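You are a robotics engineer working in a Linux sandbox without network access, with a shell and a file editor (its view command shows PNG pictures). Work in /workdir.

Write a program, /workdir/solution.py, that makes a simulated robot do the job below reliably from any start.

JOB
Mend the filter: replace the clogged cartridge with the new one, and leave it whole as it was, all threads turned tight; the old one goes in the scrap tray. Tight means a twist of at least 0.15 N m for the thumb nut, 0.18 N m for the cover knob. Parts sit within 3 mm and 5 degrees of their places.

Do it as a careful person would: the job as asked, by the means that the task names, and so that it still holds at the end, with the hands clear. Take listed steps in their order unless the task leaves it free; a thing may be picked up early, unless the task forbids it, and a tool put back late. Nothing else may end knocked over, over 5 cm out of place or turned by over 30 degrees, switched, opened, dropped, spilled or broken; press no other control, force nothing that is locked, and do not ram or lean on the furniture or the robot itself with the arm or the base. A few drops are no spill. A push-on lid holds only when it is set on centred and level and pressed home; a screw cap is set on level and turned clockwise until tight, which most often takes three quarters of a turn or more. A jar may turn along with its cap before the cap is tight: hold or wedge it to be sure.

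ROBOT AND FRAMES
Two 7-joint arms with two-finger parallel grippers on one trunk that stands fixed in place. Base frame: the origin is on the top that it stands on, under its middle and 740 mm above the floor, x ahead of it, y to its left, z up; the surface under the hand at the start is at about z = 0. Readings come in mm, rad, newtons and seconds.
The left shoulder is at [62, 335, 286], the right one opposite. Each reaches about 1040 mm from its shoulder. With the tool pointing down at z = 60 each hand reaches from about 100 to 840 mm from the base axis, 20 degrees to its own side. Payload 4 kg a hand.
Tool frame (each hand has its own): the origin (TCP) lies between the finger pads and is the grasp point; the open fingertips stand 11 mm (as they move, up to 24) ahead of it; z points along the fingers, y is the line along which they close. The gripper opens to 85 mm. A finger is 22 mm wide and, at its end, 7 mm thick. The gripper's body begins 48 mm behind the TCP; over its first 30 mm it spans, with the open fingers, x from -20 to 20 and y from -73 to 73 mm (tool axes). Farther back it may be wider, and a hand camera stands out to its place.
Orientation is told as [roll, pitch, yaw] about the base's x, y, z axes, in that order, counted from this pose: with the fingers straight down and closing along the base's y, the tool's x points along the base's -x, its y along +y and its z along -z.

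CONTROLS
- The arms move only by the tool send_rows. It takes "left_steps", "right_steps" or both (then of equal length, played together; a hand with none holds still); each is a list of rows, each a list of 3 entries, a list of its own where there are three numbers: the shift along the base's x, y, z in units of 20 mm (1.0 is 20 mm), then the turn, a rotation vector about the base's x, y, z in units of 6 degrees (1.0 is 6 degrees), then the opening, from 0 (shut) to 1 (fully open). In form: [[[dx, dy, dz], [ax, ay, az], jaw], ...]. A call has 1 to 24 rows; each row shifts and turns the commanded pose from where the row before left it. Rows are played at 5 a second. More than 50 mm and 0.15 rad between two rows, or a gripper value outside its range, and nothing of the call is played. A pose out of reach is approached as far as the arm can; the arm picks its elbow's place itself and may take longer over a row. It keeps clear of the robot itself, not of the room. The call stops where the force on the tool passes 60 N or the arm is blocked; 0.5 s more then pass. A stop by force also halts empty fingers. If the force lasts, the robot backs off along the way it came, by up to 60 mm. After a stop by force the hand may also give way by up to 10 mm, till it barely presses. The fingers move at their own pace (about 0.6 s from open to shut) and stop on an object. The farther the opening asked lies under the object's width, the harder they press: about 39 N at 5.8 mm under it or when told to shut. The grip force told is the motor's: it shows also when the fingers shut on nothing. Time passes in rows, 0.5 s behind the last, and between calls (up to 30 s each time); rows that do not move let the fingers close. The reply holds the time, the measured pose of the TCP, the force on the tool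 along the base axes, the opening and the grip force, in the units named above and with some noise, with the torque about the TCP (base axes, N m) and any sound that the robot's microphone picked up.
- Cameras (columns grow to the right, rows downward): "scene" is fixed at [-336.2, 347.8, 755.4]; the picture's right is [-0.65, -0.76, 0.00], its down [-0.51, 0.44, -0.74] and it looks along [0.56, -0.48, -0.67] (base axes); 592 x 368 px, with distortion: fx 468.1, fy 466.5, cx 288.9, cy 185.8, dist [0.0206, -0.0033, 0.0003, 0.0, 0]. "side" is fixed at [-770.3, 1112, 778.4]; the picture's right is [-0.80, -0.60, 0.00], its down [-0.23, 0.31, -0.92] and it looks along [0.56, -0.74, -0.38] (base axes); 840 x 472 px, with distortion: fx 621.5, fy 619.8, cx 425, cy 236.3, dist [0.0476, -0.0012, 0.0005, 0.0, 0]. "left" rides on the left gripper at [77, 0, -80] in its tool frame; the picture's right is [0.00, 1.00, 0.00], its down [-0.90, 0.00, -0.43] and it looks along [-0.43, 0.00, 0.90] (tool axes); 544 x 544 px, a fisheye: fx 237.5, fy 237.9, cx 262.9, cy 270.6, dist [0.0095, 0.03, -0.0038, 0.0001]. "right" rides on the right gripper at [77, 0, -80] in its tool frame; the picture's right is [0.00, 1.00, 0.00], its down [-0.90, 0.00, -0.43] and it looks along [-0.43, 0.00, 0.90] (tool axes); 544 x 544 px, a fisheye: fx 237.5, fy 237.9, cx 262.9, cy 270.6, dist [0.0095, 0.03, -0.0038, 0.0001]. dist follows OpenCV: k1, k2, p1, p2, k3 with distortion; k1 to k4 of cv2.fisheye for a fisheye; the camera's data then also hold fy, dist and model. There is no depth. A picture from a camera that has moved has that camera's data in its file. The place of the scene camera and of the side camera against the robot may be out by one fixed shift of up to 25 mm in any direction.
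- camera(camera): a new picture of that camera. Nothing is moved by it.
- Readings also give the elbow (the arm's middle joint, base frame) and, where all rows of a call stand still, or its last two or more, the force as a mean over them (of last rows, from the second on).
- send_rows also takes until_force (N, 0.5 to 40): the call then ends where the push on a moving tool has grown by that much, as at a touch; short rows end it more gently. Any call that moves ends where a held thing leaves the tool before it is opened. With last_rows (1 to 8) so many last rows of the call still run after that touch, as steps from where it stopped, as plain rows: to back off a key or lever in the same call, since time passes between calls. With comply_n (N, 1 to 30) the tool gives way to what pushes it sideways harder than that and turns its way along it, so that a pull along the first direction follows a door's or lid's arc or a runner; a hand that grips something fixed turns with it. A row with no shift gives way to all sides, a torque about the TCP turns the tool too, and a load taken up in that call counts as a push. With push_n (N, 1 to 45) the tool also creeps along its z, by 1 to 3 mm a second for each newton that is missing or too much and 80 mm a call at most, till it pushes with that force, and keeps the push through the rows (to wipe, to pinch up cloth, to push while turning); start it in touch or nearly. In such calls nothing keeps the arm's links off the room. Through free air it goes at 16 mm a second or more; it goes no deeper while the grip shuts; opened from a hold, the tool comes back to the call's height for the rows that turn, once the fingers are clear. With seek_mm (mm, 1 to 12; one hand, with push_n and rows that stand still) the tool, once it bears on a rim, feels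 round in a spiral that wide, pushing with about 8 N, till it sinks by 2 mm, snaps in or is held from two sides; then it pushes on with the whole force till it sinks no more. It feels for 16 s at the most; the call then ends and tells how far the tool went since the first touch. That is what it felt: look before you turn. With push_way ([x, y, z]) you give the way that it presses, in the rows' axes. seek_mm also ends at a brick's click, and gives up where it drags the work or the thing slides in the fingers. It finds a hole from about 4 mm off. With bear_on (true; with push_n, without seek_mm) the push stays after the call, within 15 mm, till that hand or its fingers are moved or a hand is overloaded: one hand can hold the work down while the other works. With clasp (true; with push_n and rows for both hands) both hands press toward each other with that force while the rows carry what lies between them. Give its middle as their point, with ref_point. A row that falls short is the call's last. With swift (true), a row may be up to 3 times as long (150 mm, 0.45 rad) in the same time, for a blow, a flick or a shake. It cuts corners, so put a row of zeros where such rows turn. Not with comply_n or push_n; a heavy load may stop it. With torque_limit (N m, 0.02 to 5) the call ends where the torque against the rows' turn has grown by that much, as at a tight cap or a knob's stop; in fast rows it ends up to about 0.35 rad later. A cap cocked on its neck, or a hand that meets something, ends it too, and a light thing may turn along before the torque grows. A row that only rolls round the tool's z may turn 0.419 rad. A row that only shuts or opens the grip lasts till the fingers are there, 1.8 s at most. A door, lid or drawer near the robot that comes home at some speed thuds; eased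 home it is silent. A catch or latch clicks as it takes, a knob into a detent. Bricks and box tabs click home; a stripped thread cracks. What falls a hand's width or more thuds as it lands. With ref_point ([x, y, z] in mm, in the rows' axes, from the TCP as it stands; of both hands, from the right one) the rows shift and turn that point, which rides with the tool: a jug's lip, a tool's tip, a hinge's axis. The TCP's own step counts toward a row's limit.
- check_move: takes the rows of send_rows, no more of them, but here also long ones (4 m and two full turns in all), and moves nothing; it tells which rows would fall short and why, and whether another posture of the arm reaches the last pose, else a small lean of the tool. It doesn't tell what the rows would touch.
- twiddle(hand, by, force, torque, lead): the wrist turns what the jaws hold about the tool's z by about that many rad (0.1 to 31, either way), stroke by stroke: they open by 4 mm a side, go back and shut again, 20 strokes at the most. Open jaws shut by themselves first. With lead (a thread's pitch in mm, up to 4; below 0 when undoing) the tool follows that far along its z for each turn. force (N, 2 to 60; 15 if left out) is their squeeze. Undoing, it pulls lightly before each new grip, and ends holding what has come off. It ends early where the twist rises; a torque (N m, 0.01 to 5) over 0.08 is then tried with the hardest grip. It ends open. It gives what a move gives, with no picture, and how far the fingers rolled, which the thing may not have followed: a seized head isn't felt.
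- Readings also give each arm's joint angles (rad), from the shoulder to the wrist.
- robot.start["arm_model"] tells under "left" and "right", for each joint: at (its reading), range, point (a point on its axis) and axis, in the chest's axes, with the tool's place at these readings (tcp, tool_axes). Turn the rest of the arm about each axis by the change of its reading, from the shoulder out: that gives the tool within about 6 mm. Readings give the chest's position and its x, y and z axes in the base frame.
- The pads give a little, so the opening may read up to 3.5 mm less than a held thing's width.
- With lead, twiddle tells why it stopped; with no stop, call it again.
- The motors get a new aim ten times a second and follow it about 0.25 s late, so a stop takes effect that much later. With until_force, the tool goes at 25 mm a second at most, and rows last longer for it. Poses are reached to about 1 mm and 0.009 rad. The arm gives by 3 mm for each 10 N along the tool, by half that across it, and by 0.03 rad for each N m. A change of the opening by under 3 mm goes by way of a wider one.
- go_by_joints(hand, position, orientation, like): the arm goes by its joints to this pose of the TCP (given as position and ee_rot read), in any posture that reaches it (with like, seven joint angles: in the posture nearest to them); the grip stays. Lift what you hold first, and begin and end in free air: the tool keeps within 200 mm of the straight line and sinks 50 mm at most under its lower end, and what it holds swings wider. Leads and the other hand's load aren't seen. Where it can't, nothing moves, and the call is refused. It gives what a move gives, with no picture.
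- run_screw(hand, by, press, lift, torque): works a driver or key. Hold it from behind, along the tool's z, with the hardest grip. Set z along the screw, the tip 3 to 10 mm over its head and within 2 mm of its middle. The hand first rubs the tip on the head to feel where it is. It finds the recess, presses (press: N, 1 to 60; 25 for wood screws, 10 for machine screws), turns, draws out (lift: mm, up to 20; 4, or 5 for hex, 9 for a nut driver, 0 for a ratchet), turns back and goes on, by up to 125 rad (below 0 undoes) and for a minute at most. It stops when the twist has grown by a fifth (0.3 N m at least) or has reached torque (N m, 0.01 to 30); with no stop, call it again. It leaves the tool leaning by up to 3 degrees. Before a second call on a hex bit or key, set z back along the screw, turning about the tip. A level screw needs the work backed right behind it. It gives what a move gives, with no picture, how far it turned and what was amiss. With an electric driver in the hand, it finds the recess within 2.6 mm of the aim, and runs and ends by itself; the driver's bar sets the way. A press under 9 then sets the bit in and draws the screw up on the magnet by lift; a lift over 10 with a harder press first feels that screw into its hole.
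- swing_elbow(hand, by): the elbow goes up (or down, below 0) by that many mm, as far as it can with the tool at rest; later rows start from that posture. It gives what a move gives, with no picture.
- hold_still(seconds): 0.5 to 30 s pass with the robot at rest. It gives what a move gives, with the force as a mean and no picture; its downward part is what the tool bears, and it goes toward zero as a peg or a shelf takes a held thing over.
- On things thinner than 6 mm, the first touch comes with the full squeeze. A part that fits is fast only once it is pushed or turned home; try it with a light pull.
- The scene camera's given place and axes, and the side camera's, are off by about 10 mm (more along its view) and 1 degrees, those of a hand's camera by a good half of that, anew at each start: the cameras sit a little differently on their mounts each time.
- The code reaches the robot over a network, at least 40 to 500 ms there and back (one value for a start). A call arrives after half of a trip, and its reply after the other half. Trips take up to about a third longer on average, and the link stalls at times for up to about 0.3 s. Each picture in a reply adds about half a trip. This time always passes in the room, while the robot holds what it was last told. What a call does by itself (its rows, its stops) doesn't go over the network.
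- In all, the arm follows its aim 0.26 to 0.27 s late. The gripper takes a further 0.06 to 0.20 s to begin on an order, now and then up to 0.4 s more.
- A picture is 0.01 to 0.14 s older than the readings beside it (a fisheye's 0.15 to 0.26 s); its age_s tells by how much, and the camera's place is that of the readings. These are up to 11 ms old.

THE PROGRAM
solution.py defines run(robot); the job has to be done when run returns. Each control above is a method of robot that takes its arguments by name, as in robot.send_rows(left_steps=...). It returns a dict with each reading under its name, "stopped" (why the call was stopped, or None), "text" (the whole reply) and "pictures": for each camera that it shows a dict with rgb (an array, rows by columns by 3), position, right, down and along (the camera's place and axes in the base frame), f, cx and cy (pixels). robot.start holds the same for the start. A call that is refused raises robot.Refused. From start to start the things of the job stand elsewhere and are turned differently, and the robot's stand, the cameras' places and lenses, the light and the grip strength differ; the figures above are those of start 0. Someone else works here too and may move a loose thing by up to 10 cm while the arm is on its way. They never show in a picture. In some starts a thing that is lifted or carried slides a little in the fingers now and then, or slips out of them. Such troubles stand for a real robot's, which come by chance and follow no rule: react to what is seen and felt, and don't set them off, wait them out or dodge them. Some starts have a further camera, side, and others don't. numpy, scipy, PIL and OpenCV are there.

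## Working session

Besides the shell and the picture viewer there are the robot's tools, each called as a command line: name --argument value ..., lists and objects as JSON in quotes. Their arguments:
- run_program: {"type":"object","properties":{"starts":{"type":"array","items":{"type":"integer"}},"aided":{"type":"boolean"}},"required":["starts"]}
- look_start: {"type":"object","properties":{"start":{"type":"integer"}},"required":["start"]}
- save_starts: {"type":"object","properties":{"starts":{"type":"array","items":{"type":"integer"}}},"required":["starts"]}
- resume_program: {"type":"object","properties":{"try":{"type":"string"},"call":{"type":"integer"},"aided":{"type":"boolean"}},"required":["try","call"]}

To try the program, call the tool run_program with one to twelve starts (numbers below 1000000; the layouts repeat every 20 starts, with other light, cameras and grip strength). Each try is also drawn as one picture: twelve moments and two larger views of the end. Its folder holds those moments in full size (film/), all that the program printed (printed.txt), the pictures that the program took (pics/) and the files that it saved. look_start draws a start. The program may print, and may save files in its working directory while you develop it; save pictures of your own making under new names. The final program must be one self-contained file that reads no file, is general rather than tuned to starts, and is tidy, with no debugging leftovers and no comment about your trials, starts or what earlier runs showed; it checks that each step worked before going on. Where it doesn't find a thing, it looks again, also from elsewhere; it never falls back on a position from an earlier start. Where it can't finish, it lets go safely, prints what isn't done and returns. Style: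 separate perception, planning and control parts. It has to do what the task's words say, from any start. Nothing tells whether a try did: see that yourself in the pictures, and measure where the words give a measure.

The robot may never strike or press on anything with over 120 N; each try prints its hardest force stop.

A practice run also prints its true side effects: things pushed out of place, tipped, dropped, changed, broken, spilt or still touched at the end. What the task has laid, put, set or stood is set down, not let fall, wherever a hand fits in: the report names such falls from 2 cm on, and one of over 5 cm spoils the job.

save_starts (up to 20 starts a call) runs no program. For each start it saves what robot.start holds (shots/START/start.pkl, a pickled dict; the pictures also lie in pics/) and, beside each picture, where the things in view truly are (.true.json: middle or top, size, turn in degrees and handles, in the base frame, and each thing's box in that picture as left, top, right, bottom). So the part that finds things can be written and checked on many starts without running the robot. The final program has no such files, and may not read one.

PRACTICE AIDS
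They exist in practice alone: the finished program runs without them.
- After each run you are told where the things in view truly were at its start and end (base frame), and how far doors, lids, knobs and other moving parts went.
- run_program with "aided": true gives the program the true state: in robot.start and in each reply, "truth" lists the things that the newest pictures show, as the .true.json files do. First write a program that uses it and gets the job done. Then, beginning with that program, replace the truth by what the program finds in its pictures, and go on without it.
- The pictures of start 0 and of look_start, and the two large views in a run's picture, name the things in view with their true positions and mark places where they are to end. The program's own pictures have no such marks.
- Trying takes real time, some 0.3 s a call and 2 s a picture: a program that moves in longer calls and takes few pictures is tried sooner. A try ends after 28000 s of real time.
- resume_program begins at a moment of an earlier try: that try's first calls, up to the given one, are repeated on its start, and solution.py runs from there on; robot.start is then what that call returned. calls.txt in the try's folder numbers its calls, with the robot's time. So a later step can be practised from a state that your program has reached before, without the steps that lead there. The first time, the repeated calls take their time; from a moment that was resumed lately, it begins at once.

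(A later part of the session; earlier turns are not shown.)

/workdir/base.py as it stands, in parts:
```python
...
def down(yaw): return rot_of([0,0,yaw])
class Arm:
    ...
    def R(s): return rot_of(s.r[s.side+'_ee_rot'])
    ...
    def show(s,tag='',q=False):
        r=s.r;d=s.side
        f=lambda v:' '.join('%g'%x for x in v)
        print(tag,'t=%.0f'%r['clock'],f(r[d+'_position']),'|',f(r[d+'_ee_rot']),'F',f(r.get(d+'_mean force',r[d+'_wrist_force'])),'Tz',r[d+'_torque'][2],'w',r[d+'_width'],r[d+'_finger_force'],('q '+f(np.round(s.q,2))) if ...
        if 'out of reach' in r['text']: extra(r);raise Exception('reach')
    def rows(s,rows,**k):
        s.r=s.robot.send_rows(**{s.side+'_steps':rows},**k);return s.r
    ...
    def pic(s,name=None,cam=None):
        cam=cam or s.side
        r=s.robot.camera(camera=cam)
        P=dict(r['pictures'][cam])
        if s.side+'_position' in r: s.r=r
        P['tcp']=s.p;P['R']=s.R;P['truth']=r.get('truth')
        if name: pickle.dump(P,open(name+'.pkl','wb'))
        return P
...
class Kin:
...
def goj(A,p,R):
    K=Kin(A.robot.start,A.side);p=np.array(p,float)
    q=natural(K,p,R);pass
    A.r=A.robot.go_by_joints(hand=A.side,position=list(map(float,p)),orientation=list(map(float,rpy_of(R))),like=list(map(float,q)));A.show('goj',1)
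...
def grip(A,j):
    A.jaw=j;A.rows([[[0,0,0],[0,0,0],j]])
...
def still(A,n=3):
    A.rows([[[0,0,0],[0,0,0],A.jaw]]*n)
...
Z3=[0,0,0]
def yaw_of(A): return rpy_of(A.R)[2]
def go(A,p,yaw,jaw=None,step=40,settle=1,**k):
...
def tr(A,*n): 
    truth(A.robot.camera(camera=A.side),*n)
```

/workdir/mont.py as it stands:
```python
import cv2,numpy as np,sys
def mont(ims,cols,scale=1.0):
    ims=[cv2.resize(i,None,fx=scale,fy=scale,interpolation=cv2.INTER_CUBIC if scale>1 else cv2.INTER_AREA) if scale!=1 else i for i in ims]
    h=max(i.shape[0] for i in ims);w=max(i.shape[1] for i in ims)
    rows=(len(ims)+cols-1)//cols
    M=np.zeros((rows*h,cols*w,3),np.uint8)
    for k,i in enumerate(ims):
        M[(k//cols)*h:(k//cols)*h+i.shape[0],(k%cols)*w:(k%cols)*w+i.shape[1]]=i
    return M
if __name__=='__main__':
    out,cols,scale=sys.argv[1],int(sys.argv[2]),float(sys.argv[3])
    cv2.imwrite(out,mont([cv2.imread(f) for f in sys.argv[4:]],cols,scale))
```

resume_program --try "010_start0" --call 315 --aided true

```text
start 0: the program ran to its end; ended at 688 s after 42 calls; force stops 0; side effects: vac knob is still touched; picture: runs/011_start0/film.png
truly, at the start (base frame, mm): new cartridge middle [152.0, -200.0, 16.0], turned -1.0 degrees; filter cover middle [190.0, -70.0, 67.0], turned -90.0 degrees; thumb nut middle [190.0, -70.0, 80.0], turned -90.0 degrees; cover knob middle [190.0, -70.0, 108.0], turned -90.0 degrees; clogged cartridge middle [190.0, -70.0, 58.0], turned -90.0 degrees; vac scrap top [134.0, 162.0, 4.0], turned -69.0 degrees; filter leaflet middle [554.0, -140.0, 133.0], turned -83.0 degrees
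truly, at the end (base frame, mm): new cartridge middle [189.0, -69.0, 58.0], turned 0.0 degrees; filter cover middle [190.0, -71.0, 67.0], turned -90.0 degrees; thumb nut middle [190.0, -70.0, 80.0], turned 144.0 degrees; cover knob middle [190.0, -70.0, 109.0], turned -68.0 degrees; clogged cartridge middle [302.0, 60.0, 16.0], turned -89.0 degrees; vac scrap top [134.0, 162.0, 4.0], turned -69.0 degrees; scrap tray middle [134.0, 162.0, 18.0], turned -69.0 degrees; filter leaflet middle [554.0, -140.0, 133.0], turned -83.0 degrees
off 3 t=582 192.3 -69.3 143.5 | 0 0 1.885 F 0 0.5 -0.9 Tz 0.03 w 34.0 39.0  
 touch t=584 193.9 -70.7 138 | 0 0 1.885 F -0.6 0.5 0.1 Tz 0.02 w 34.0 38.9  stopped in row 10 (left hand): the force on the tool changed
   TRUE cover knob [194.0, -72.0, 119.0] 48.0 2 [107.0, 131.0]
off 2 t=587 192.2 -69.5 143.3 | 0 0 1.885 F -0.6 0 -0.2 Tz -0.01 w 34.0 38.6  
 touch t=590 191 -68.9 136.5 | 0 -0.002 1.883 F 0 0.3 0.4 Tz 0.0 w 34.0 38.8  stopped in row 11 (left hand): the force on the tool changed
   TRUE cover knob [192.0, -70.0, 118.0] 48.0 2 [106.0, 129.0]
seek t=592 193.7 -66.8 141.5 | 0 0 1.885 F -0.2 0.3 0 Tz 0.0 w 34.0 38.8  
sought t=598 189.6 -68.1 132.4 | 0.003 0.003 1.883 F -0.24 0.3 6.61 Tz 0.02 w 34.0 38.9  stopped in row 3 (left hand): it sank and bears again, or is
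   TXT ["left joints allow a turn about the tool's z of: [4.189, -3.84]", 'the left tool went since the first touch: [-4.2, -1.4, -5.0]', 'stopped in row 3 (left hand): it sank and bears again, or is held from two sides; the commanded pose is now the measured one']
   TRUE cover knob [190.0, -70.0, 114.0] 47.0 0 [103.0, 125.0]
wound t=600 189.4 -70.6 133.5 | 0.009 0.003 -2.321 F 1.2 -2 1.2 Tz -0.44 w 34.0 39.0  
   TRUE cover knob [190.0, -70.0, 114.0] 50.0 0 [103.0, 125.0]
turn t=608 190.8 -70.3 132.9 | 0.002 -0.002 -0.213 F 3.1 -2.8 5.7 Tz 0.02 w 34.0 38.4  
   TRUE cover knob [190.0, -70.0, 113.0] 171.0 0 [102.0, 124.0]
pull t=609 190.9 -70.3 133 | 0.004 0.002 -0.215 F 2.83 -4.6 -0.91 Tz -0.03 w 34.0 38.6  
turn t=621 189.6 -69.9 132.5 | -0.005 -0.003 -0.22 F -3.5 -0.3 2.6 Tz 0.02 w 33.6 39.1  
turn t=631 189.8 -69.9 132.8 | -0.005 -0.007 -0.222 F -1 3.1 1.3 Tz -0.01 w 34.0 38.5  
turn t=640 190.4 -70 132.2 | 0 -0.005 -0.22 F -1.7 4.8 2.5 Tz 0.06 w 33.6 38.5  
turn t=650 190.1 -69.9 131.8 | -0.002 -0.005 -0.214 F 0.9 -1.1 -0.6 Tz 0.06 w 34.0 38.0  
turn t=660 189.5 -69.9 131 | -0.002 0.002 -0.222 F -5.3 4.5 0 Tz -0.03 w 33.6 39.2  
turn t=670 189.6 -69.9 130.9 | 0 -0.002 -0.22 F -1.6 0.9 1.8 Tz -0.04 w 33.9 39.1  
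turn t=680 189.3 -69.8 129.6 | -0.003 -0.002 -0.218 F -2.6 -0.6 1.5 Tz -0.02 w 33.9 38.7  
   TRUE cover knob [190.0, -70.0, 109.0] -68.0 0 [98.0, 120.0]
```

```bash
cd /workdir; tail -2 runs/011_start0/calls.txt
```

```text
356 685.7 s send_rows
357 687.5 s send_rows
```

```bash
cd /workdir
cat base.py > solution.py; cat >> solution.py <<'E'
def run(robot):
    np.set_printoptions(precision=3,suppress=True,linewidth=150)
    A=Arm(robot,'left');A.jaw=0
    def sh(t):
        if A.r['stopped']:A.r['stopped']=A.r['stopped'][:60]
        A.show(t)
    def turn(a,rate,dz=0,**k):
        n=int(np.ceil(abs(a)/rate));A.rows([[[0,0,dz/n/20],[0,0,-a/n/np.radians(6)],A.jaw]]*n,**k)
    turn(3.5,0.4,-0.5,torque_limit=0.15);sh('fast')
    turn(2.8,0.14,-0.4,torque_limit=0.15);sh('slow');still(A);sh('still');tr(A,'cover knob')
    for i in range(14):
        turn(0.04,0.04);sh('step');print([l for l in A.r['text'].split('\n') if 'sound' in l or 'heard' in l])
        if abs(A.r['left_torque'][2])>0.6:break
    tr(A,'cover knob')
    grip(A,0.6);go(A,A.p+[0,0,60],yaw_of(A));tr(A,'cover knob')
E
```

```text
(no output)
```

resume_program --try "011_start0" --call 357 --aided true

```text
start 0: the program ran to its end; ended at 710 s after 22 calls; force stops 0; side effects: none; picture: runs/012_start0/film.png
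truly, at the start (base frame, mm): new cartridge middle [152.0, -200.0, 16.0], turned -1.0 degrees; filter cover middle [190.0, -70.0, 67.0], turned -90.0 degrees; thumb nut middle [190.0, -70.0, 80.0], turned -90.0 degrees; cover knob middle [190.0, -70.0, 108.0], turned -90.0 degrees; clogged cartridge middle [190.0, -70.0, 58.0], turned -90.0 degrees; vac scrap top [134.0, 162.0, 4.0], turned -69.0 degrees; filter leaflet middle [554.0, -140.0, 133.0], turned -83.0 degrees
truly, at the end (base frame, mm): new cartridge middle [189.0, -69.0, 58.0], turned 0.0 degrees; filter cover middle [190.0, -71.0, 67.0], turned -90.0 degrees; thumb nut middle [190.0, -70.0, 80.0], turned 144.0 degrees; cover knob middle [190.0, -70.0, 108.0], turned 31.0 degrees; clogged cartridge middle [302.0, 60.0, 16.0], turned -89.0 degrees; vac scrap top [134.0, 162.0, 4.0], turned -69.0 degrees; scrap tray middle [134.0, 162.0, 18.0], turned -69.0 degrees; filter leaflet middle [554.0, -140.0, 133.0], turned -83.0 degrees
fast t=690 189 -70.2 128.6 | -0.007 0.002 0.475 F -2.6 -0.1 0 Tz 0.02 w 33.9 38.4  
slow t=692 189.1 -69.4 128.3 | -0.005 0.002 -0.415 F -0.7 -1 0.8 Tz -0.12 w 33.9 38.5  stopped in row 7 (left hand): the torque grew by the amount 
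still t=694 189.1 -69.4 128.3 | -0.005 0.002 -0.412 F -0.55 -0.31 0.76 Tz 0.02 w 33.9 38.2  
   TRUE cover knob [190.0, -70.0, 108.0] 42.0 0 [97.0, 119.0]
step t=695 189.1 -69.4 128.3 | -0.005 0.002 -0.449 F -0.5 0.2 0.4 Tz 0.18 w 33.9 39.0  
[]
step t=696 189.2 -69.4 128.3 | -0.003 0.002 -0.487 F -0.2 1.6 2.9 Tz 0.16 w 33.9 39.0  
[]
step t=696 189.2 -69.3 128.3 | -0.004 0.002 -0.526 F -0.5 -1.5 -0.5 Tz 0.18 w 33.9 38.3  
[]
step t=697 189.2 -69.3 128.3 | -0.004 0.004 -0.564 F 1.1 0.7 0.5 Tz 0.21 w 33.9 38.2  
[]
step t=698 189.2 -69.3 128.3 | -0.004 0.002 -0.607 F -0.7 0.5 0 Tz 0.16 w 33.9 38.4  
[]
step t=699 189.3 -69.3 128.3 | -0.002 0.002 -0.644 F 0.2 -0.3 -0.7 Tz 0.26 w 33.9 38.2  
[]
step t=700 189.4 -69.3 128.3 | -0.005 0.004 -0.687 F -0.6 0.1 -0.5 Tz 0.25 w 33.9 37.5  
[]
step t=701 189.4 -69.2 128.3 | -0.003 0.004 -0.726 F -0.1 -0.5 0.4 Tz 0.16 w 33.4 36.6  
[]
step t=702 189.4 -69.2 128.3 | -0.003 0.003 -0.766 F 0.1 -0.3 0 Tz 0.11 w 32.8 35.3  
[]
step t=702 189.5 -69.3 128.4 | -0.003 0.003 -0.811 F 1.1 -1.2 0.6 Tz 0.05 w 32.6 34.0  
[]
step t=703 189.5 -69.3 128.4 | -0.001 0.003 -0.846 F 0.6 1.5 0.7 Tz -0.04 w 31.8 32.6  
[]
step t=705 189.5 -69.1 128.3 | -0.004 -0.002 -0.893 F 2.4 -2 2.1 Tz -0.13 w 31.7 38.5  
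[]
step t=706 189.3 -68.9 128.3 | -0.004 0.005 -0.934 F 1.8 0.2 0.2 Tz -0.11 w 31.0 35.9  
[]
step t=706 189.4 -68.9 128.4 | -0.002 0.006 -0.977 F 1 0.7 0.3 Tz -0.11 w 30.5 33.0  
[]
   TRUE cover knob [190.0, -70.0, 108.0] 30.0 0 [97.0, 119.0]
   TRUE cover knob [190.0, -70.0, 108.0] 31.0 0 [97.0, 119.0]
```

```bash
cd /workdir
cat > cam.py <<'E'
import numpy as np,cv2
def project(P,X):
    X=np.asarray(X,float)-P['position'];x,y,z=X@P['right'],X@P['down'],X@P['along'];k=P['dist']
    if P['model']=='fisheye':
        r=np.hypot(x,y);t=np.arctan2(r,z);t2=t*t;s=t*(1+t2*(k[0]+t2*(k[1]+t2*(k[2]+t2*k[3]))))/np.maximum(r,1e-9)
    else:
        r2=(x*x+y*y)/z/z;s=(1+k[0]*r2+k[1]*r2*r2)/z
    return np.stack([P['cx']+P['f']*x*s,P['cy']+P['fy']*y*s],-1)
E
python3 - <<'E'
import pickle,cv2,numpy as np
from cam import project
from mont import mont
ims=[]
for st,cam,c,half in [(19,'scene',None,0),(10,'scene',None,0)]:
    d=pickle.load(open(f'shots/{st}/start.pkl','rb'));P=d['pictures'][cam]
    t=np.array(d['left_position']);S=4
    # rectify onto the vertical plane through the TCP containing base x
    xs,zs=np.meshgrid(np.arange(-150,150,0.5),np.arange(250,-50,-0.5))
    X=t+np.stack([xs,0*xs,zs],-1);uv=project(P,X).astype(np.float32)
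    im=cv2.remap(P['rgb'][...,::-1],uv[...,0],uv[...,1],cv2.INTER_CUBIC);im=(255*(im/255.)**0.6).astype(np.uint8)
    for v in range(0,600,100):cv2.line(im,(v,0),(v,600),(0,255,0),1);cv2.line(im,(0,v),(600,v),(0,255,0),1)
    ims.append(im)
d=pickle.load(open(f'shots/0/start.pkl','rb'));P=d['pictures']['side']
for st in (10,):
  for s in range(20):
    d=pickle.load(open(f'shots/{s}/start.pkl','rb'));print(s,d['pictures']['side']['position'],end='; ')
d=pickle.load(open(f'shots/10/start.pkl','rb'));P=d['pictures']['scene']
xs,zs=np.meshgrid(np.arange(-300,300,1.),np.arange(550,-50,-1.))
X=np.stack([xs,0*xs,zs],-1);uv=project(P,X).astype(np.float32)
im=cv2.remap(P['rgb'][...,::-1],uv[...,0],uv[...,1],cv2.INTER_CUBIC)
for v in range(0,600,100):cv2.line(im,(v,0),(v,600),(0,255,0),1);cv2.line(im,(0,v+50),(600,v+50),(0,255,0),1)
ims.append(im)
cv2.imwrite('v/a.png',mont(ims,3))
E
```

```text
0 [-770.3 1112.   778.4]; 1 [ 180.7 1050.4  495.1]; 2 [-40.5 957.3 342.3]; 3 [-741.5  441.5  450. ]; 4 [-771.9  305.3  577.3]; 5 [215.3 749.2 428.1]; 6 [-840.2  -76.3  418.4]; 7 [-946.6  -34.2  394.6]; 8 [-401.1 -472.2  498.2]; 9 [  289.  -1036.1   394.6]; 10 [-1129.7  1104.3   550. ]; 11 [ 246.1 1380.9  684. ]; 12 [487.1 562.3 499.4]; 13 [ 221.4 1025.   465.3]; 14 [ 269.9 -656.7  498.2]; 15 [588.  981.8 421. ]; 16 [-1.2388e+03 -4.0000e-01  5.9000e+02]; 17 [-514.4  274.2  425.9]; 18 [512.3 644.3 436.7]; 19 [-435.5  121.9  391.4]; 
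```

View /workdir/v/a.png

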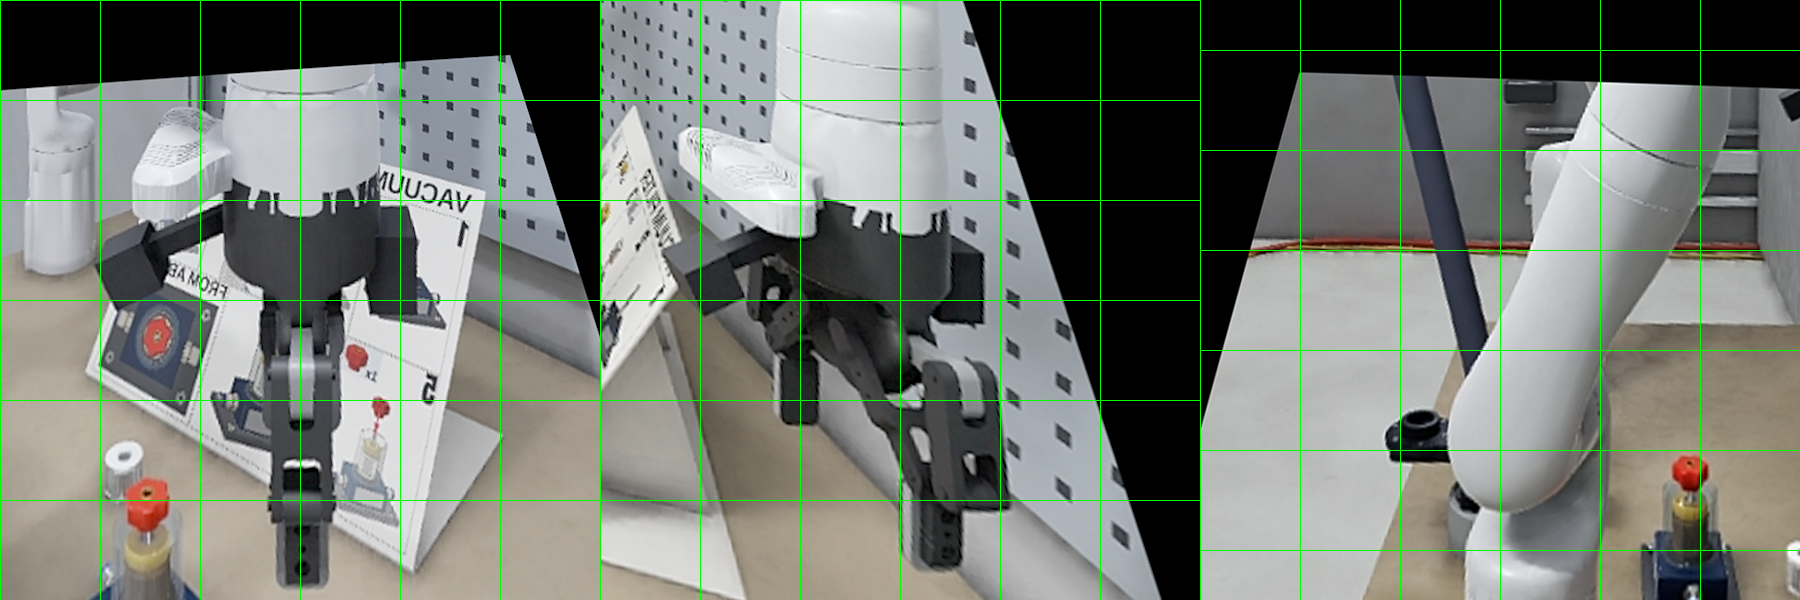

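```bash
cd /workdir
cat base.py > solution.py; cat >> solution.py <<'E'
def nat(A,p):
    b=A.K.pt[0];return np.arctan2(p[1]-b[1],p[0]-b[0])+np.pi
def run(robot):
    np.set_printoptions(precision=3,suppress=True,linewidth=150)
    T={t['name']:np.array(t.get('centre',t.get('top'))) for t in robot.start['truth']}
    H={}
    for side,sg in(('left',1),('right',-1)):
        A=H[side]=Arm(robot,side);A.K=Kin(robot.start,side);A.sg=sg
    order=sorted(H.values(),key=lambda A:-A.sg*A.p[1],reverse=True)[::-1]
    rows={A.side+'_steps':[[[0,0,float(max(0,400-A.p[2])/20/4)],Z3,1]]*4 for A in H.values()}
    r=robot.send_rows(**rows)
    for A in H.values():A.r=r;A.show('up',1)
    for A in sorted(H.values(),key=lambda A:A.sg*A.p[1]):
        p=np.array([250,170*A.sg,400.]);goj(A,p,down(nat(A,p)))
    for A in H.values():A.pic('sv_'+A.side)
    F=T['cover knob'];C=T['new cartridge']
    W,O=sorted(H.values(),key=lambda A:abs(np.linalg.norm(F[:2]-A.K.pt[0,:2])-480))
    print('work',W.side,F,C)
    def sweep(A,p,yaw):
        y0=yaw_of(A);y0+=2*np.pi*np.round((nat(A,A.p)-y0)/2/np.pi)
        d=np.array(p)-A.p;a=yaw-y0;n=int(max(1,np.ceil(np.linalg.norm(d)/45),np.ceil(abs(a)/0.145)))
        rows=[[list(map(float,d/n/20)),[0,0,float(a/n/np.radians(6))],1]]*n+[[Z3,Z3,1]]*2
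        while rows:A.rows(rows[:24]);rows=rows[24:]
        A.show('',1)
    def probe(A):
        y0=yaw_of(A);y0+=2*np.pi*np.round((nat(A,A.p)-y0)/2/np.pi)
        for tilt in (0,-.35,.35,-.7,.7):
          out=''
          for tw in (-2.4,-1.6,-.8,0,.8,1.6,2.4):
            a=nat(A,C)+tw-y0;R=down(y0+a);ty=R[:,1]*tilt
            rows=[[list(map(float,(np.array([C[0],C[1],260])-A.p)/20)),[0,0,float(a/np.radians(6))],.6],[[0,0,-4],list(map(float,ty/np.radians(6))),.6],[[0,0,-7.5],Z3,.6]]
            r=robot.check_move(**{A.side+'_steps':rows});t=r['text']
            if tilt==0 and tw in(0,1.6):print(list(r),t[:400])
            out+=' ok' if 'short' not in t else ' --'
          print(A.side,tilt,out)
    probe(W);probe(O)
    b=O.K.pt[0];p=np.array([b[0]+110,b[1]+O.sg*260,480]);sweep(O,p,nat(O,p));O.pic('park')
    sweep(W,[F[0],F[1],400],nat(W,F));W.pic('f400')
    for i,(z,tw) in enumerate(((240,0),(190,1.6),(150,1.6),(150,0),(150,-1.6),(200,-1.6))):
        sweep(W,[F[0],F[1],z],nat(W,F)+tw);W.pic('cal%d'%i)
E
```

```text
(no output)
```

run_program --starts '[7,8,6,5]' --aided true

```text
start 7: the program ran to its end; ended at 50 s after 91 calls; force stops 0; side effects: none; picture: runs/013_start7/film.png
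truly, at the start (base frame, mm): new cartridge middle [-4.0, 267.0, 16.0], turned 165.0 degrees; filter cover middle [226.0, 170.0, 67.0], turned -135.0 degrees; thumb nut middle [226.0, 170.0, 80.0], turned -135.0 degrees; cover knob middle [226.0, 170.0, 108.0], turned -135.0 degrees; clogged cartridge middle [226.0, 170.0, 58.0], turned -135.0 degrees; vac scrap top [362.0, 274.0, 4.0], turned -105.0 degrees; filter leaflet middle [435.0, -104.0, 133.0], turned -145.0 degrees; scrap tray middle [362.0, 274.0, 18.0], turned -105.0 degrees
truly, at the end (base frame, mm): new cartridge middle [-4.0, 267.0, 16.0], turned 165.0 degrees; filter cover middle [226.0, 170.0, 67.0], turned -135.0 degrees; thumb nut middle [226.0, 170.0, 80.0], turned -135.0 degrees; cover knob middle [226.0, 170.0, 108.0], turned -135.0 degrees; clogged cartridge middle [226.0, 170.0, 58.0], turned -135.0 degrees; vac scrap top [362.0, 274.0, 4.0], turned -105.0 degrees; scrap tray middle [362.0, 274.0, 18.0], turned -105.0 degrees; filter leaflet middle [435.0, -104.0, 133.0], turned -145.0 degrees
 -0.002 0.002 2.443 F -0.2 -0.1 -0.3 Tz -0.02 w 85.2 0.0 q 0.62 -0.16 -0.06 1.7 -0.01 1.6 0.02 
work right [226. 170. 108.] [ -4. 267.  16.]
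['stopped', 'text', 'right hand would fall short', 'truth', 'pictures'] right hand would fall short: row 1, 2, 3 (row 1: the arm would meet the other arm; short by 24.0 mm and 0.052 rad; no clear posture reaches the last pose from here)
['stopped', 'text', 'right hand would fall short', 'truth', 'pictures'] right hand would fall short: row 1, 2, 3 (row 1: the arm would meet the other arm; short by 85.0 mm and 0.419 rad; no clear posture reaches the last pose from here; it does with the tool turned by [0.262, 0.035, 0.0] rad about the base axes)
right 0  -- -- -- -- -- -- --
right -0.35  -- -- -- -- -- -- --
right 0.35  -- -- -- -- -- -- --
right -0.7  -- -- -- -- -- -- --
right 0.7  -- -- -- -- -- -- --
['stopped', 'text', 'left hand would fall short', 'truth', 'pictures'] left hand would fall short: row 2, 3 (row 2: the arm would meet the robot's body; short by 70.0 mm and 0.0 rad; no clear posture reaches the last pose from here; it does with the tool turned by [0.367, -0.367, 0.0] rad about the base axes)
['stopped', 'text', 'left hand would fall short', 'truth', 'pictures'] left hand would fall short: row 1, 2, 3 (row 1: the arm would meet the robot's body; short by 82.0 mm and 0.017 rad; no clear posture reaches the last pose from here)
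left 0  -- -- -- -- -- -- --
left -0.35  -- -- -- -- -- -- --
left 0.35  -- -- -- -- -- -- --
left -0.7  -- -- -- ok -- -- --
left 0.7  -- -- -- -- -- -- --
 t=31 171.1 590.5 481.9 | 0 0.002 -1.972 F -0.31 0.51 0.14 Tz 0.02 w 85.2 0.1 q 0.13 -0.18 1.05 1.37 0.16 1.86 -0.21 
 t=34 227 169.6 399.9 | 0.003 0 -1.89 F -0.07 1.01 0.35 Tz -0.01 w 85.5 0.0 q 1.11 0.57 -0.32 0.81 0.18 1.78 -0.1 
 t=36 224.2 173.1 239.6 | 0.001 0 -1.89 F 0.1 0.38 -0.61 Tz -0.05 w 85.5 0.1 q 1.08 0.6 -0.32 1.28 0.19 1.29 -0.14 
 t=39 227.6 167.7 191.6 | 0.002 0 -0.293 F 0.02 -0.01 0.33 Tz -0.03 w 85.5 0.0 q 0.87 0.7 -0.67 1.38 0.45 1.21 1.26 
 t=41 223.4 170.1 150.5 | 0.002 0 -0.293 F -0.26 0.38 -0.87 Tz -0.03 w 85.5 0.1 q 0.89 0.75 -0.65 1.44 0.48 1.11 1.23 
 t=45 228 169.8 149.4 | -0.002 -0.002 -1.889 F 0.17 0.06 -0.12 Tz -0.01 w 85.5 0.0 q 1.1 0.68 -0.25 1.44 0.18 1.05 -0.13 
 t=48 225.2 170.1 149.4 | 0 -0.003 2.791 F 0.04 -0.18 -0.16 Tz 0.0 w 85.5 0.1 q 1.34 0.66 0.16 1.46 -0.12 1.04 -1.5 
 t=50 226.9 169.3 200.1 | 0 -0.003 2.791 F 0.3 -0.17 0.65 Tz 0.01 w 85.5 0.0 q 1.34 0.6 0.17 1.38 -0.11 1.17 -1.51

start 8: the program ran to its end; ended at 48 s after 91 calls; force stops 0; side effects: none; picture: runs/013_start8/film.png
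truly, at the start (base frame, mm): new cartridge middle [32.0, -86.0, 16.0], turned 107.0 degrees; filter cover middle [190.0, 30.0, 67.0], turned -90.0 degrees; thumb nut middle [190.0, 30.0, 80.0], turned -90.0 degrees; cover knob middle [190.0, 30.0, 108.0], turned -90.0 degrees; clogged cartridge middle [190.0, 30.0, 58.0], turned -90.0 degrees; vac scrap top [251.0, 268.0, 4.0], turned -95.0 degrees; filter leaflet middle [545.0, -45.0, 133.0], turned -108.0 degrees; thread sealant tin middle [605.0, 490.0, 38.0], turned -76.0 degrees
truly, at the end (base frame, mm): new cartridge middle [32.0, -86.0, 16.0], turned 107.0 degrees; filter cover middle [190.0, 30.0, 67.0], turned -90.0 degrees; thumb nut middle [190.0, 30.0, 80.0], turned -90.0 degrees; cover knob middle [190.0, 30.0, 108.0], turned -90.0 degrees; clogged cartridge middle [190.0, 30.0, 58.0], turned -90.0 degrees; vac scrap top [251.0, 268.0, 4.0], turned -95.0 degrees; scrap tray middle [251.0, 268.0, 18.0], turned -95.0 degrees; filter leaflet middle [545.0, -45.0, 133.0], turned -108.0 degrees
 -48.7 399.1 | 0.002 0 -0.002 F 0.2 -0.3 -0.6 Tz -0.01 w 85.3 0.1 q 0.61 0.26 -0.16 1.26 0.04 1.62 2.38 
goj t=9 250.2 -169.9 400.1 | -0.002 0.004 -2.442 F -0.1 -0.4 -0.4 Tz 0.02 w 85.3 0.1 q 0.65 -0.16 -0.04 1.7 -0.01 1.59 0.02 
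goj t=18 250 169.8 399.9 | 0.002 -0.004 2.445 F 0.1 0.3 -0.7 Tz 0.01 w 85.1 0.0 q 0.62 -0.15 -0.06 1.7 -0.01 1.6 0.02 
work right [190.  30. 108.] [ 32. -86.  16.]
['stopped', 'text', 'right hand would fall short', 'truth', 'pictures'] right hand would fall short: row 3 (row 3: the arm would meet the robot's body; short by 22.0 mm and 0.0 rad; no clear posture reaches the last pose from here; it does with the tool turned by [-0.035, 0.262, 0.0] rad about the base axes)
['stopped', 'text', 'right hand would fall short', 'truth', 'pictures'] right hand would fall short: row 3 (row 3: the arm would meet the robot's body; short by 44.0 mm and 0.0 rad; no clear posture reaches the last pose from here)
right 0  ok -- -- -- -- -- --
right -0.35  -- -- -- -- -- -- --
right 0.35  -- -- -- -- -- -- --
right -0.7  -- -- -- -- -- -- --
right 0.7  -- -- -- -- -- -- --
['stopped', 'text', 'every row is in reach', 'truth', 'pictures'] every row is in reach
['stopped', 'text', 'left hand would fall short', 'truth', 'pictures'] left hand would fall short: row 3 (row 3: the arm would meet the robot's body; short by 36.0 mm and 0.0 rad; no clear posture reaches the last pose from here)
left 0  -- -- -- ok ok -- --
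left -0.35  -- -- -- ok ok -- --
left 0.35  ok -- -- -- -- -- --
left -0.7  -- -- -- -- ok -- --
left 0.7  ok -- -- -- -- -- --
 t=29 170 588.8 480.4 | 0.002 0.005 -1.972 F -0.16 0.63 0.32 Tz -0.02 w 85.1 0.1 q 0.14 -0.2 1.03 1.38 0.18 1.85 -0.23 
 t=32 190.4 29.7 398.7 | 0 -0.002 -1.916 F 0.07 0.66 0.01 Tz 0.01 w 85.3 0.1 q 0.94 0.18 -0.36 1.37 0.06 1.6 -0.06 
 t=34 189.2 31.6 244 | 0 -0.002 -1.916 F 0.3 0.12 -0.74 Tz 0.03 w 85.3 0.2 q 0.98 0.27 -0.31 1.78 0.09 1.11 -0.09 
 t=37 191.1 29.6 187.1 | 0 -0.004 -0.32 F -0.14 0.17 -0.16 Tz -0.01 w 85.3 0.1 q 0.74 0.39 -0.64 1.88 0.29 0.96 1.31 
 t=38 190.2 28.3 150.7 | -0.002 0 -0.314 F 0.09 0.09 -0.75 Tz 0.02 w 85.3 0.2 q 0.77 0.45 -0.61 1.94 0.34 0.85 1.27 
 t=42 190.2 31.2 149.5 | -0.004 0.002 -1.918 F 0.01 -0.1 -0.13 Tz 0.03 w 85.3 0.2 q 1.06 0.39 -0.21 1.95 0.11 0.81 -0.1 
 t=46 190 30 149.4 | 0 0 2.766 F 0.26 -0.23 0.03 Tz -0.02 w 85.3 0.0 q 1.38 0.38 0.21 1.96 -0.11 0.81 -1.48 
 t=47 189.9 29.7 199.3 | 0 0 2.768 F -0.29 -0.51 0.7 Tz 0.01 w 85.3 0.1 q 1.39 0.3 0.22 1.88 -0.08 0.97 -1.51

start 6: the program crashed; ended at 30 s after 78 calls; force stops 0; side effects: none; picture: runs/013_start6/film.png
truly, at the start (base frame, mm): new cartridge middle [77.0, 215.0, 16.0], turned -95.0 degrees; filter cover middle [297.0, 240.0, 67.0], turned -135.0 degrees; thumb nut middle [297.0, 240.0, 80.0], turned -135.0 degrees; cover knob middle [297.0, 240.0, 108.0], turned -135.0 degrees; clogged cartridge middle [297.0, 240.0, 58.0], turned -135.0 degrees; vac scrap top [509.0, 373.0, 4.0], turned -158.0 degrees; filter leaflet middle [367.0, 36.0, 133.0], turned -130.0 degrees; scrap tray middle [509.0, 373.0, 18.0], turned -158.0 degrees
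truly, at the end (base frame, mm): new cartridge middle [77.0, 215.0, 16.0], turned -95.0 degrees; filter cover middle [297.0, 240.0, 67.0], turned -135.0 degrees; thumb nut middle [297.0, 240.0, 80.0], turned -135.0 degrees; cover knob middle [297.0, 240.0, 108.0], turned -135.0 degrees; clogged cartridge middle [297.0, 240.0, 58.0], turned -135.0 degrees; vac scrap top [509.0, 373.0, 4.0], turned -158.0 degrees; filter leaflet middle [367.0, 36.0, 133.0], turned -130.0 degrees
 no clear posture reaches the last pose from here; it does with the tool turned by [0.017, 0.524, 0.0] rad about the base axes)
['stopped', 'text', 'right hand would fall short', 'truth', 'pictures'] right hand would fall short: row 1, 2, 3 (row 1: the arm would meet the other arm; short by 19.0 mm and 0.105 rad; no clear posture reaches the last pose from here; it does with the tool turned by [0.262, 0.0, 0.0] rad about the base axes)
right 0  -- -- -- -- -- -- --
right -0.35  -- -- -- -- -- -- --
right 0.35  -- -- -- -- -- -- --
right -0.7  -- -- -- -- -- -- --
right 0.7  -- -- -- -- -- -- --
['stopped', 'text', 'left hand would fall short', 'truth', 'pictures'] left hand would fall short: row 2, 3 (row 2: joint 4 at its end (1 is at the shoulder); short by 6.0 mm and 0.0 rad; no clear posture reaches the last pose from here; it does with the tool turned by [0.314, 0.419, 0.0] rad about the base axes)
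['stopped', 'text', 'left hand would fall short', 'truth', 'pictures'] left hand would fall short: row 1, 2, 3 (row 1: the arm would meet the robot's body; short by 19.0 mm and 0.07 rad; no clear posture reaches the last pose from here; it does with the tool turned by [0.524, 0.087, 0.0] rad about the base axes)
left 0  -- -- -- -- -- -- --
left -0.35  -- -- -- -- -- -- --
left 0.35  -- -- -- -- -- -- --
left -0.7  -- -- ok ok ok -- --
left 0.7  ok -- -- -- -- -- --
 t=26 170.4 591 480.5 | 0.001 0 -1.974 F -0.14 0.8 0.4 Tz -0.03 w 85.1 0.1 q 0.14 -0.18 1.06 1.37 0.16 1.86 -0.21 
 t=30 295.6 217.8 399.8 | 0 0.005 -1.99 F -0.4 -1.3 -0.4 Tz 0.02 w 85.5 0.1 q 1.16 0.85 -0.02 0.24 0.02 2.05 -0.01 
   TXT ['right hand out of reach, approached as far as the arm can: row 10 (row 10: joint 6 at its end (1 is at the shoulder); short by 22.0 mm and 0.017 rad)', "right joints allow a turn about the tool's z of: [3.142, -3.142]"]
Traceback (most recent call last):
  File "solution.py", line 154, in run
    sweep(W,[F[0],F[1],400],nat(W,F));W.pic('f400')
    ~~~~~^^^^^^^^^^^^^^^^^^^^^^^^^^^^
  File "solution.py", line 140, in sweep
    A.show('',1)
    ~~~~~~^^^^^^
  File "solution.py", line 20, in show
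    if 'out of reach' in r['text']: extra(r);raise Exception('reach')
                                             ^^^^^^^^^^^^^^^^^^^^^^^^
Exception: reach

start 5: the program ran to its end; ended at 43 s after 91 calls; force stops 0; side effects: none; picture: runs/013_start5/film.png
truly, at the start (base frame, mm): new cartridge middle [81.0, -201.0, 16.0], turned 129.0 degrees; filter cover middle [190.0, -70.0, 67.0], turned -90.0 degrees; thumb nut middle [190.0, -70.0, 80.0], turned -90.0 degrees; cover knob middle [190.0, -70.0, 108.0], turned -90.0 degrees; clogged cartridge middle [190.0, -70.0, 58.0], turned -90.0 degrees; vac scrap top [261.0, 150.0, 4.0], turned -55.0 degrees; filter leaflet middle [551.0, -196.0, 133.0], turned -101.0 degrees
truly, at the end (base frame, mm): new cartridge middle [81.0, -201.0, 16.0], turned 129.0 degrees; filter cover middle [190.0, -70.0, 67.0], turned -90.0 degrees; thumb nut middle [190.0, -70.0, 80.0], turned -90.0 degrees; cover knob middle [190.0, -70.0, 108.0], turned -90.0 degrees; clogged cartridge middle [190.0, -70.0, 58.0], turned -90.0 degrees; vac scrap top [261.0, 150.0, 4.0], turned -55.0 degrees; scrap tray middle [261.0, 150.0, 18.0], turned -55.0 degrees; filter leaflet middle [551.0, -196.0, 133.0], turned -101.0 degrees
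0.16 -0.01 1.7 0 1.6 0 
work left [190. -70. 108.] [  81. -201.   16.]
['stopped', 'text', 'left hand would fall short', 'truth', 'pictures'] left hand would fall short: row 2, 3 (row 2: the arm would meet the other arm; short by 74.0 mm and 0.0 rad; no clear posture reaches the last pose from here; it does with the tool turned by [-0.175, -0.192, 0.0] rad about the base axes)
['stopped', 'text', 'left hand would fall short', 'truth', 'pictures'] left hand would fall short: row 1, 2 (row 1: the arm would meet the other arm; short by 6.0 mm and 0.017 rad; another posture of the arm reaches the last pose)
left 0  ok -- -- -- ok -- ok
left -0.35  ok -- -- -- -- -- --
left 0.35  -- -- -- ok ok -- --
left -0.7  -- -- -- -- -- -- --
left 0.7  -- -- -- ok -- -- --
['stopped', 'text', 'right hand would fall short', 'truth', 'pictures'] right hand would fall short: row 3 (row 3: joint 4 at its end (1 is at the shoulder); short by 146.0 mm and 0.0 rad; no clear posture reaches the last pose from here; it does with the tool turned by [-0.419, -0.314, 0.0] rad about the base axes)
['stopped', 'text', 'right hand would fall short', 'truth', 'pictures'] right hand would fall short: row 3 (row 3: joint 4 at its end (1 is at the shoulder); short by 149.0 mm and 0.0 rad; no clear posture reaches the last pose from here; it does with the tool turned by [-0.524, 0.07, 0.0] rad about the base axes)
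right 0  -- -- -- -- -- -- --
right -0.35  -- -- -- ok -- -- --
right 0.35  -- -- -- -- -- -- --
right -0.7  -- -- ok ok -- -- --
right 0.7  -- -- -- -- -- ok ok
 t=25 170.6 -590.4 480.6 | 0 0 1.972 F 0.01 -1.29 0.12 Tz -0.01 w 85.4 0.0 q 0.13 -0.18 1.05 1.37 0.16 1.86 -0.21 
 t=27 189.6 -70.5 399.1 | 0.005 0 1.885 F -0.41 -0.64 0.45 Tz 0.0 w 85.1 0.0 q 1.02 0.28 -0.33 1.25 0.08 1.62 -0.08 
 t=29 190.1 -70.6 240.2 | 0.002 0.001 1.885 F -0.11 -0.43 -0.69 Tz -0.02 w 85.1 0.0 q 1.01 0.35 -0.33 1.67 0.12 1.13 -0.12 
 t=33 190.5 -68.9 189.3 | -0.002 0 -2.8 F -0.12 0.31 -0.26 Tz -0.01 w 85.1 0.1 q 1.26 0.39 0.01 1.78 -0.01 0.98 -1.59 
 t=34 190 -70.2 150.5 | -0.002 0 -2.801 F 0 -0.33 -0.73 Tz 0.0 w 85.1 0.0 q 1.26 0.45 0.01 1.83 -0.01 0.86 -1.59 
 t=38 189.5 -70.8 150.5 | -0.002 0.002 1.892 F 0.49 -0.06 -0.13 Tz 0.04 w 85.1 0.0 q 0.97 0.49 -0.4 1.82 0.24 0.88 -0.24 
 t=41 189.6 -69.6 149.8 | 0 0.002 0.285 F -0.1 0.31 -0.08 Tz -0.01 w 85.1 0.1 q 0.7 0.6 -0.83 1.82 0.53 0.96 1.1 
 t=43 190.9 -69.5 200.3 | 0 0 0.286 F 0.16 0.47 0.44 Tz 0.01 w 85.1 0.2 q 0.66 0.53 -0.88 1.74 0.46 1.09 1.17
```

```bash
cd /workdir; ls -ld --time-style=full-iso runs/01[3-9]*
```

```text
drwxr-xr-x 4 agent agent 4096 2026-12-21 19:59:18.499696945 +0000 runs/013_start5
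drwxr-xr-x 4 agent agent 4096 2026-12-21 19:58:57.027697154 +0000 runs/013_start6
drwxr-xr-x 4 agent agent 4096 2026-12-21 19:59:45.031696687 +0000 runs/013_start7
drwxr-xr-x 4 agent agent 4096 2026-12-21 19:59:34.303696791 +0000 runs/013_start8
```

```bash
cd /workdir
python3 - <<'E'
import pickle,cv2,numpy as np
from mont import mont
ims=[]
for st in (7,8,5):
  for n in('sv_left','sv_right'):
    ims.append(pickle.load(open(f'runs/013_start{st}/{n}.pkl','rb'))['rgb'][:440,:,::-1])
cv2.imwrite('v/a.png',mont([ims[i] for i in(0,2,4,1,3,5)],3,1.1))
E
```

```text
(no output)
```

View /workdir/v/a.png

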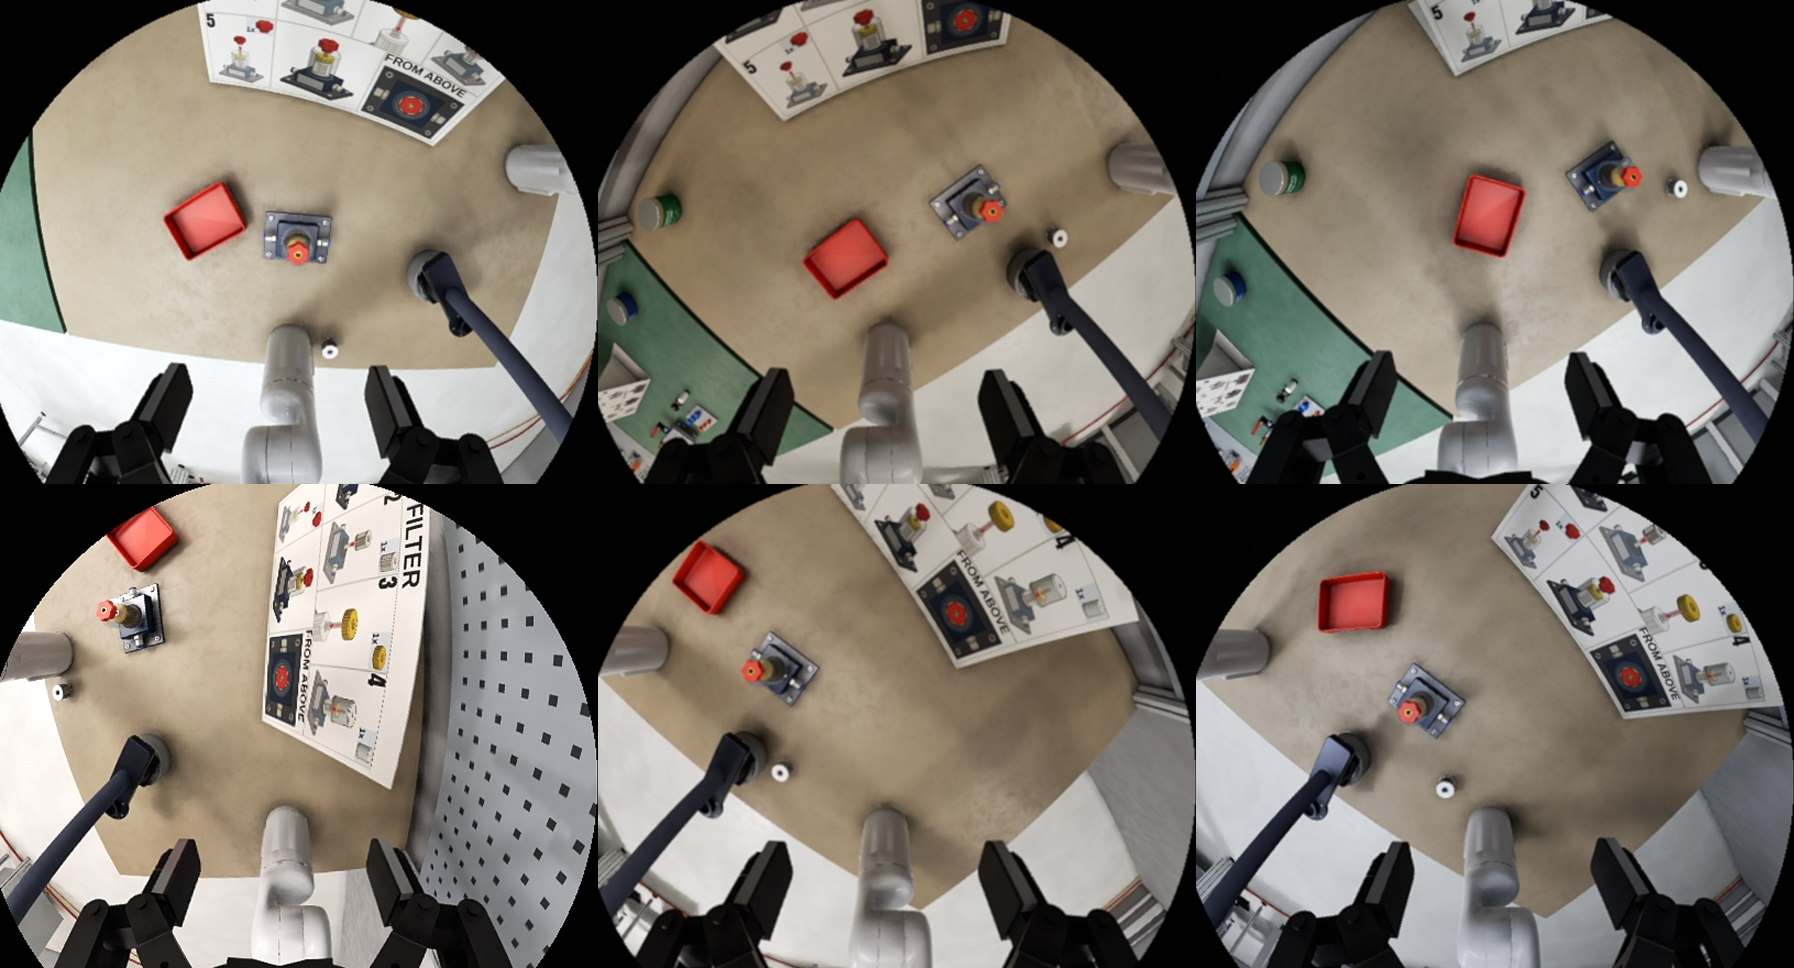

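```bash
cd /workdir
cat > calfit.py <<'E'
import pickle,cv2,numpy as np
from cam import project
from mont import mont
def ortho(P,c,z,half=30,res=0.15):
    g=np.arange(-half,half,res);xs,ys=np.meshgrid(g,-g)
    uv=project(P,np.stack([c[0]+xs,c[1]+ys,z+0*xs],-1)).astype(np.float32)
    im=cv2.remap(np.ascontiguousarray(P['rgb'][...,::-1]),uv[...,0],uv[...,1],cv2.INTER_CUBIC)
    for v in range(-20,21,10):
        k=int((v+half)/res);cv2.line(im,(k,0),(k,8),(0,255,0),1);cv2.line(im,(0,k),(8,k),(0,255,0),1)
    return im
L=lambda r,n:pickle.load(open(f'runs/{r}/{n}.pkl','rb'))
if __name__=='__main__':
  ims=[ortho(L('013_start7','cal3'),(226,170),119),ortho(L('013_start8','cal0'),(190,30),119),ortho(L('013_start5','cal2'),(190,-70),119),ortho(L('007_start0','k0'),(310,-127),22),
   ortho(L('008_start0','n0'),(260,-189),12),ortho(L('008_start0','w0'),(152,-200),32),ortho(L('008_start0','o1'),(302,60),32),ortho(L('007_start0','c3'),(311,-32),61,45,0.225)]
  cv2.imwrite('v/a.png',mont(ims,4))
E
python3 calfit.py
```

```text
(no output)
```

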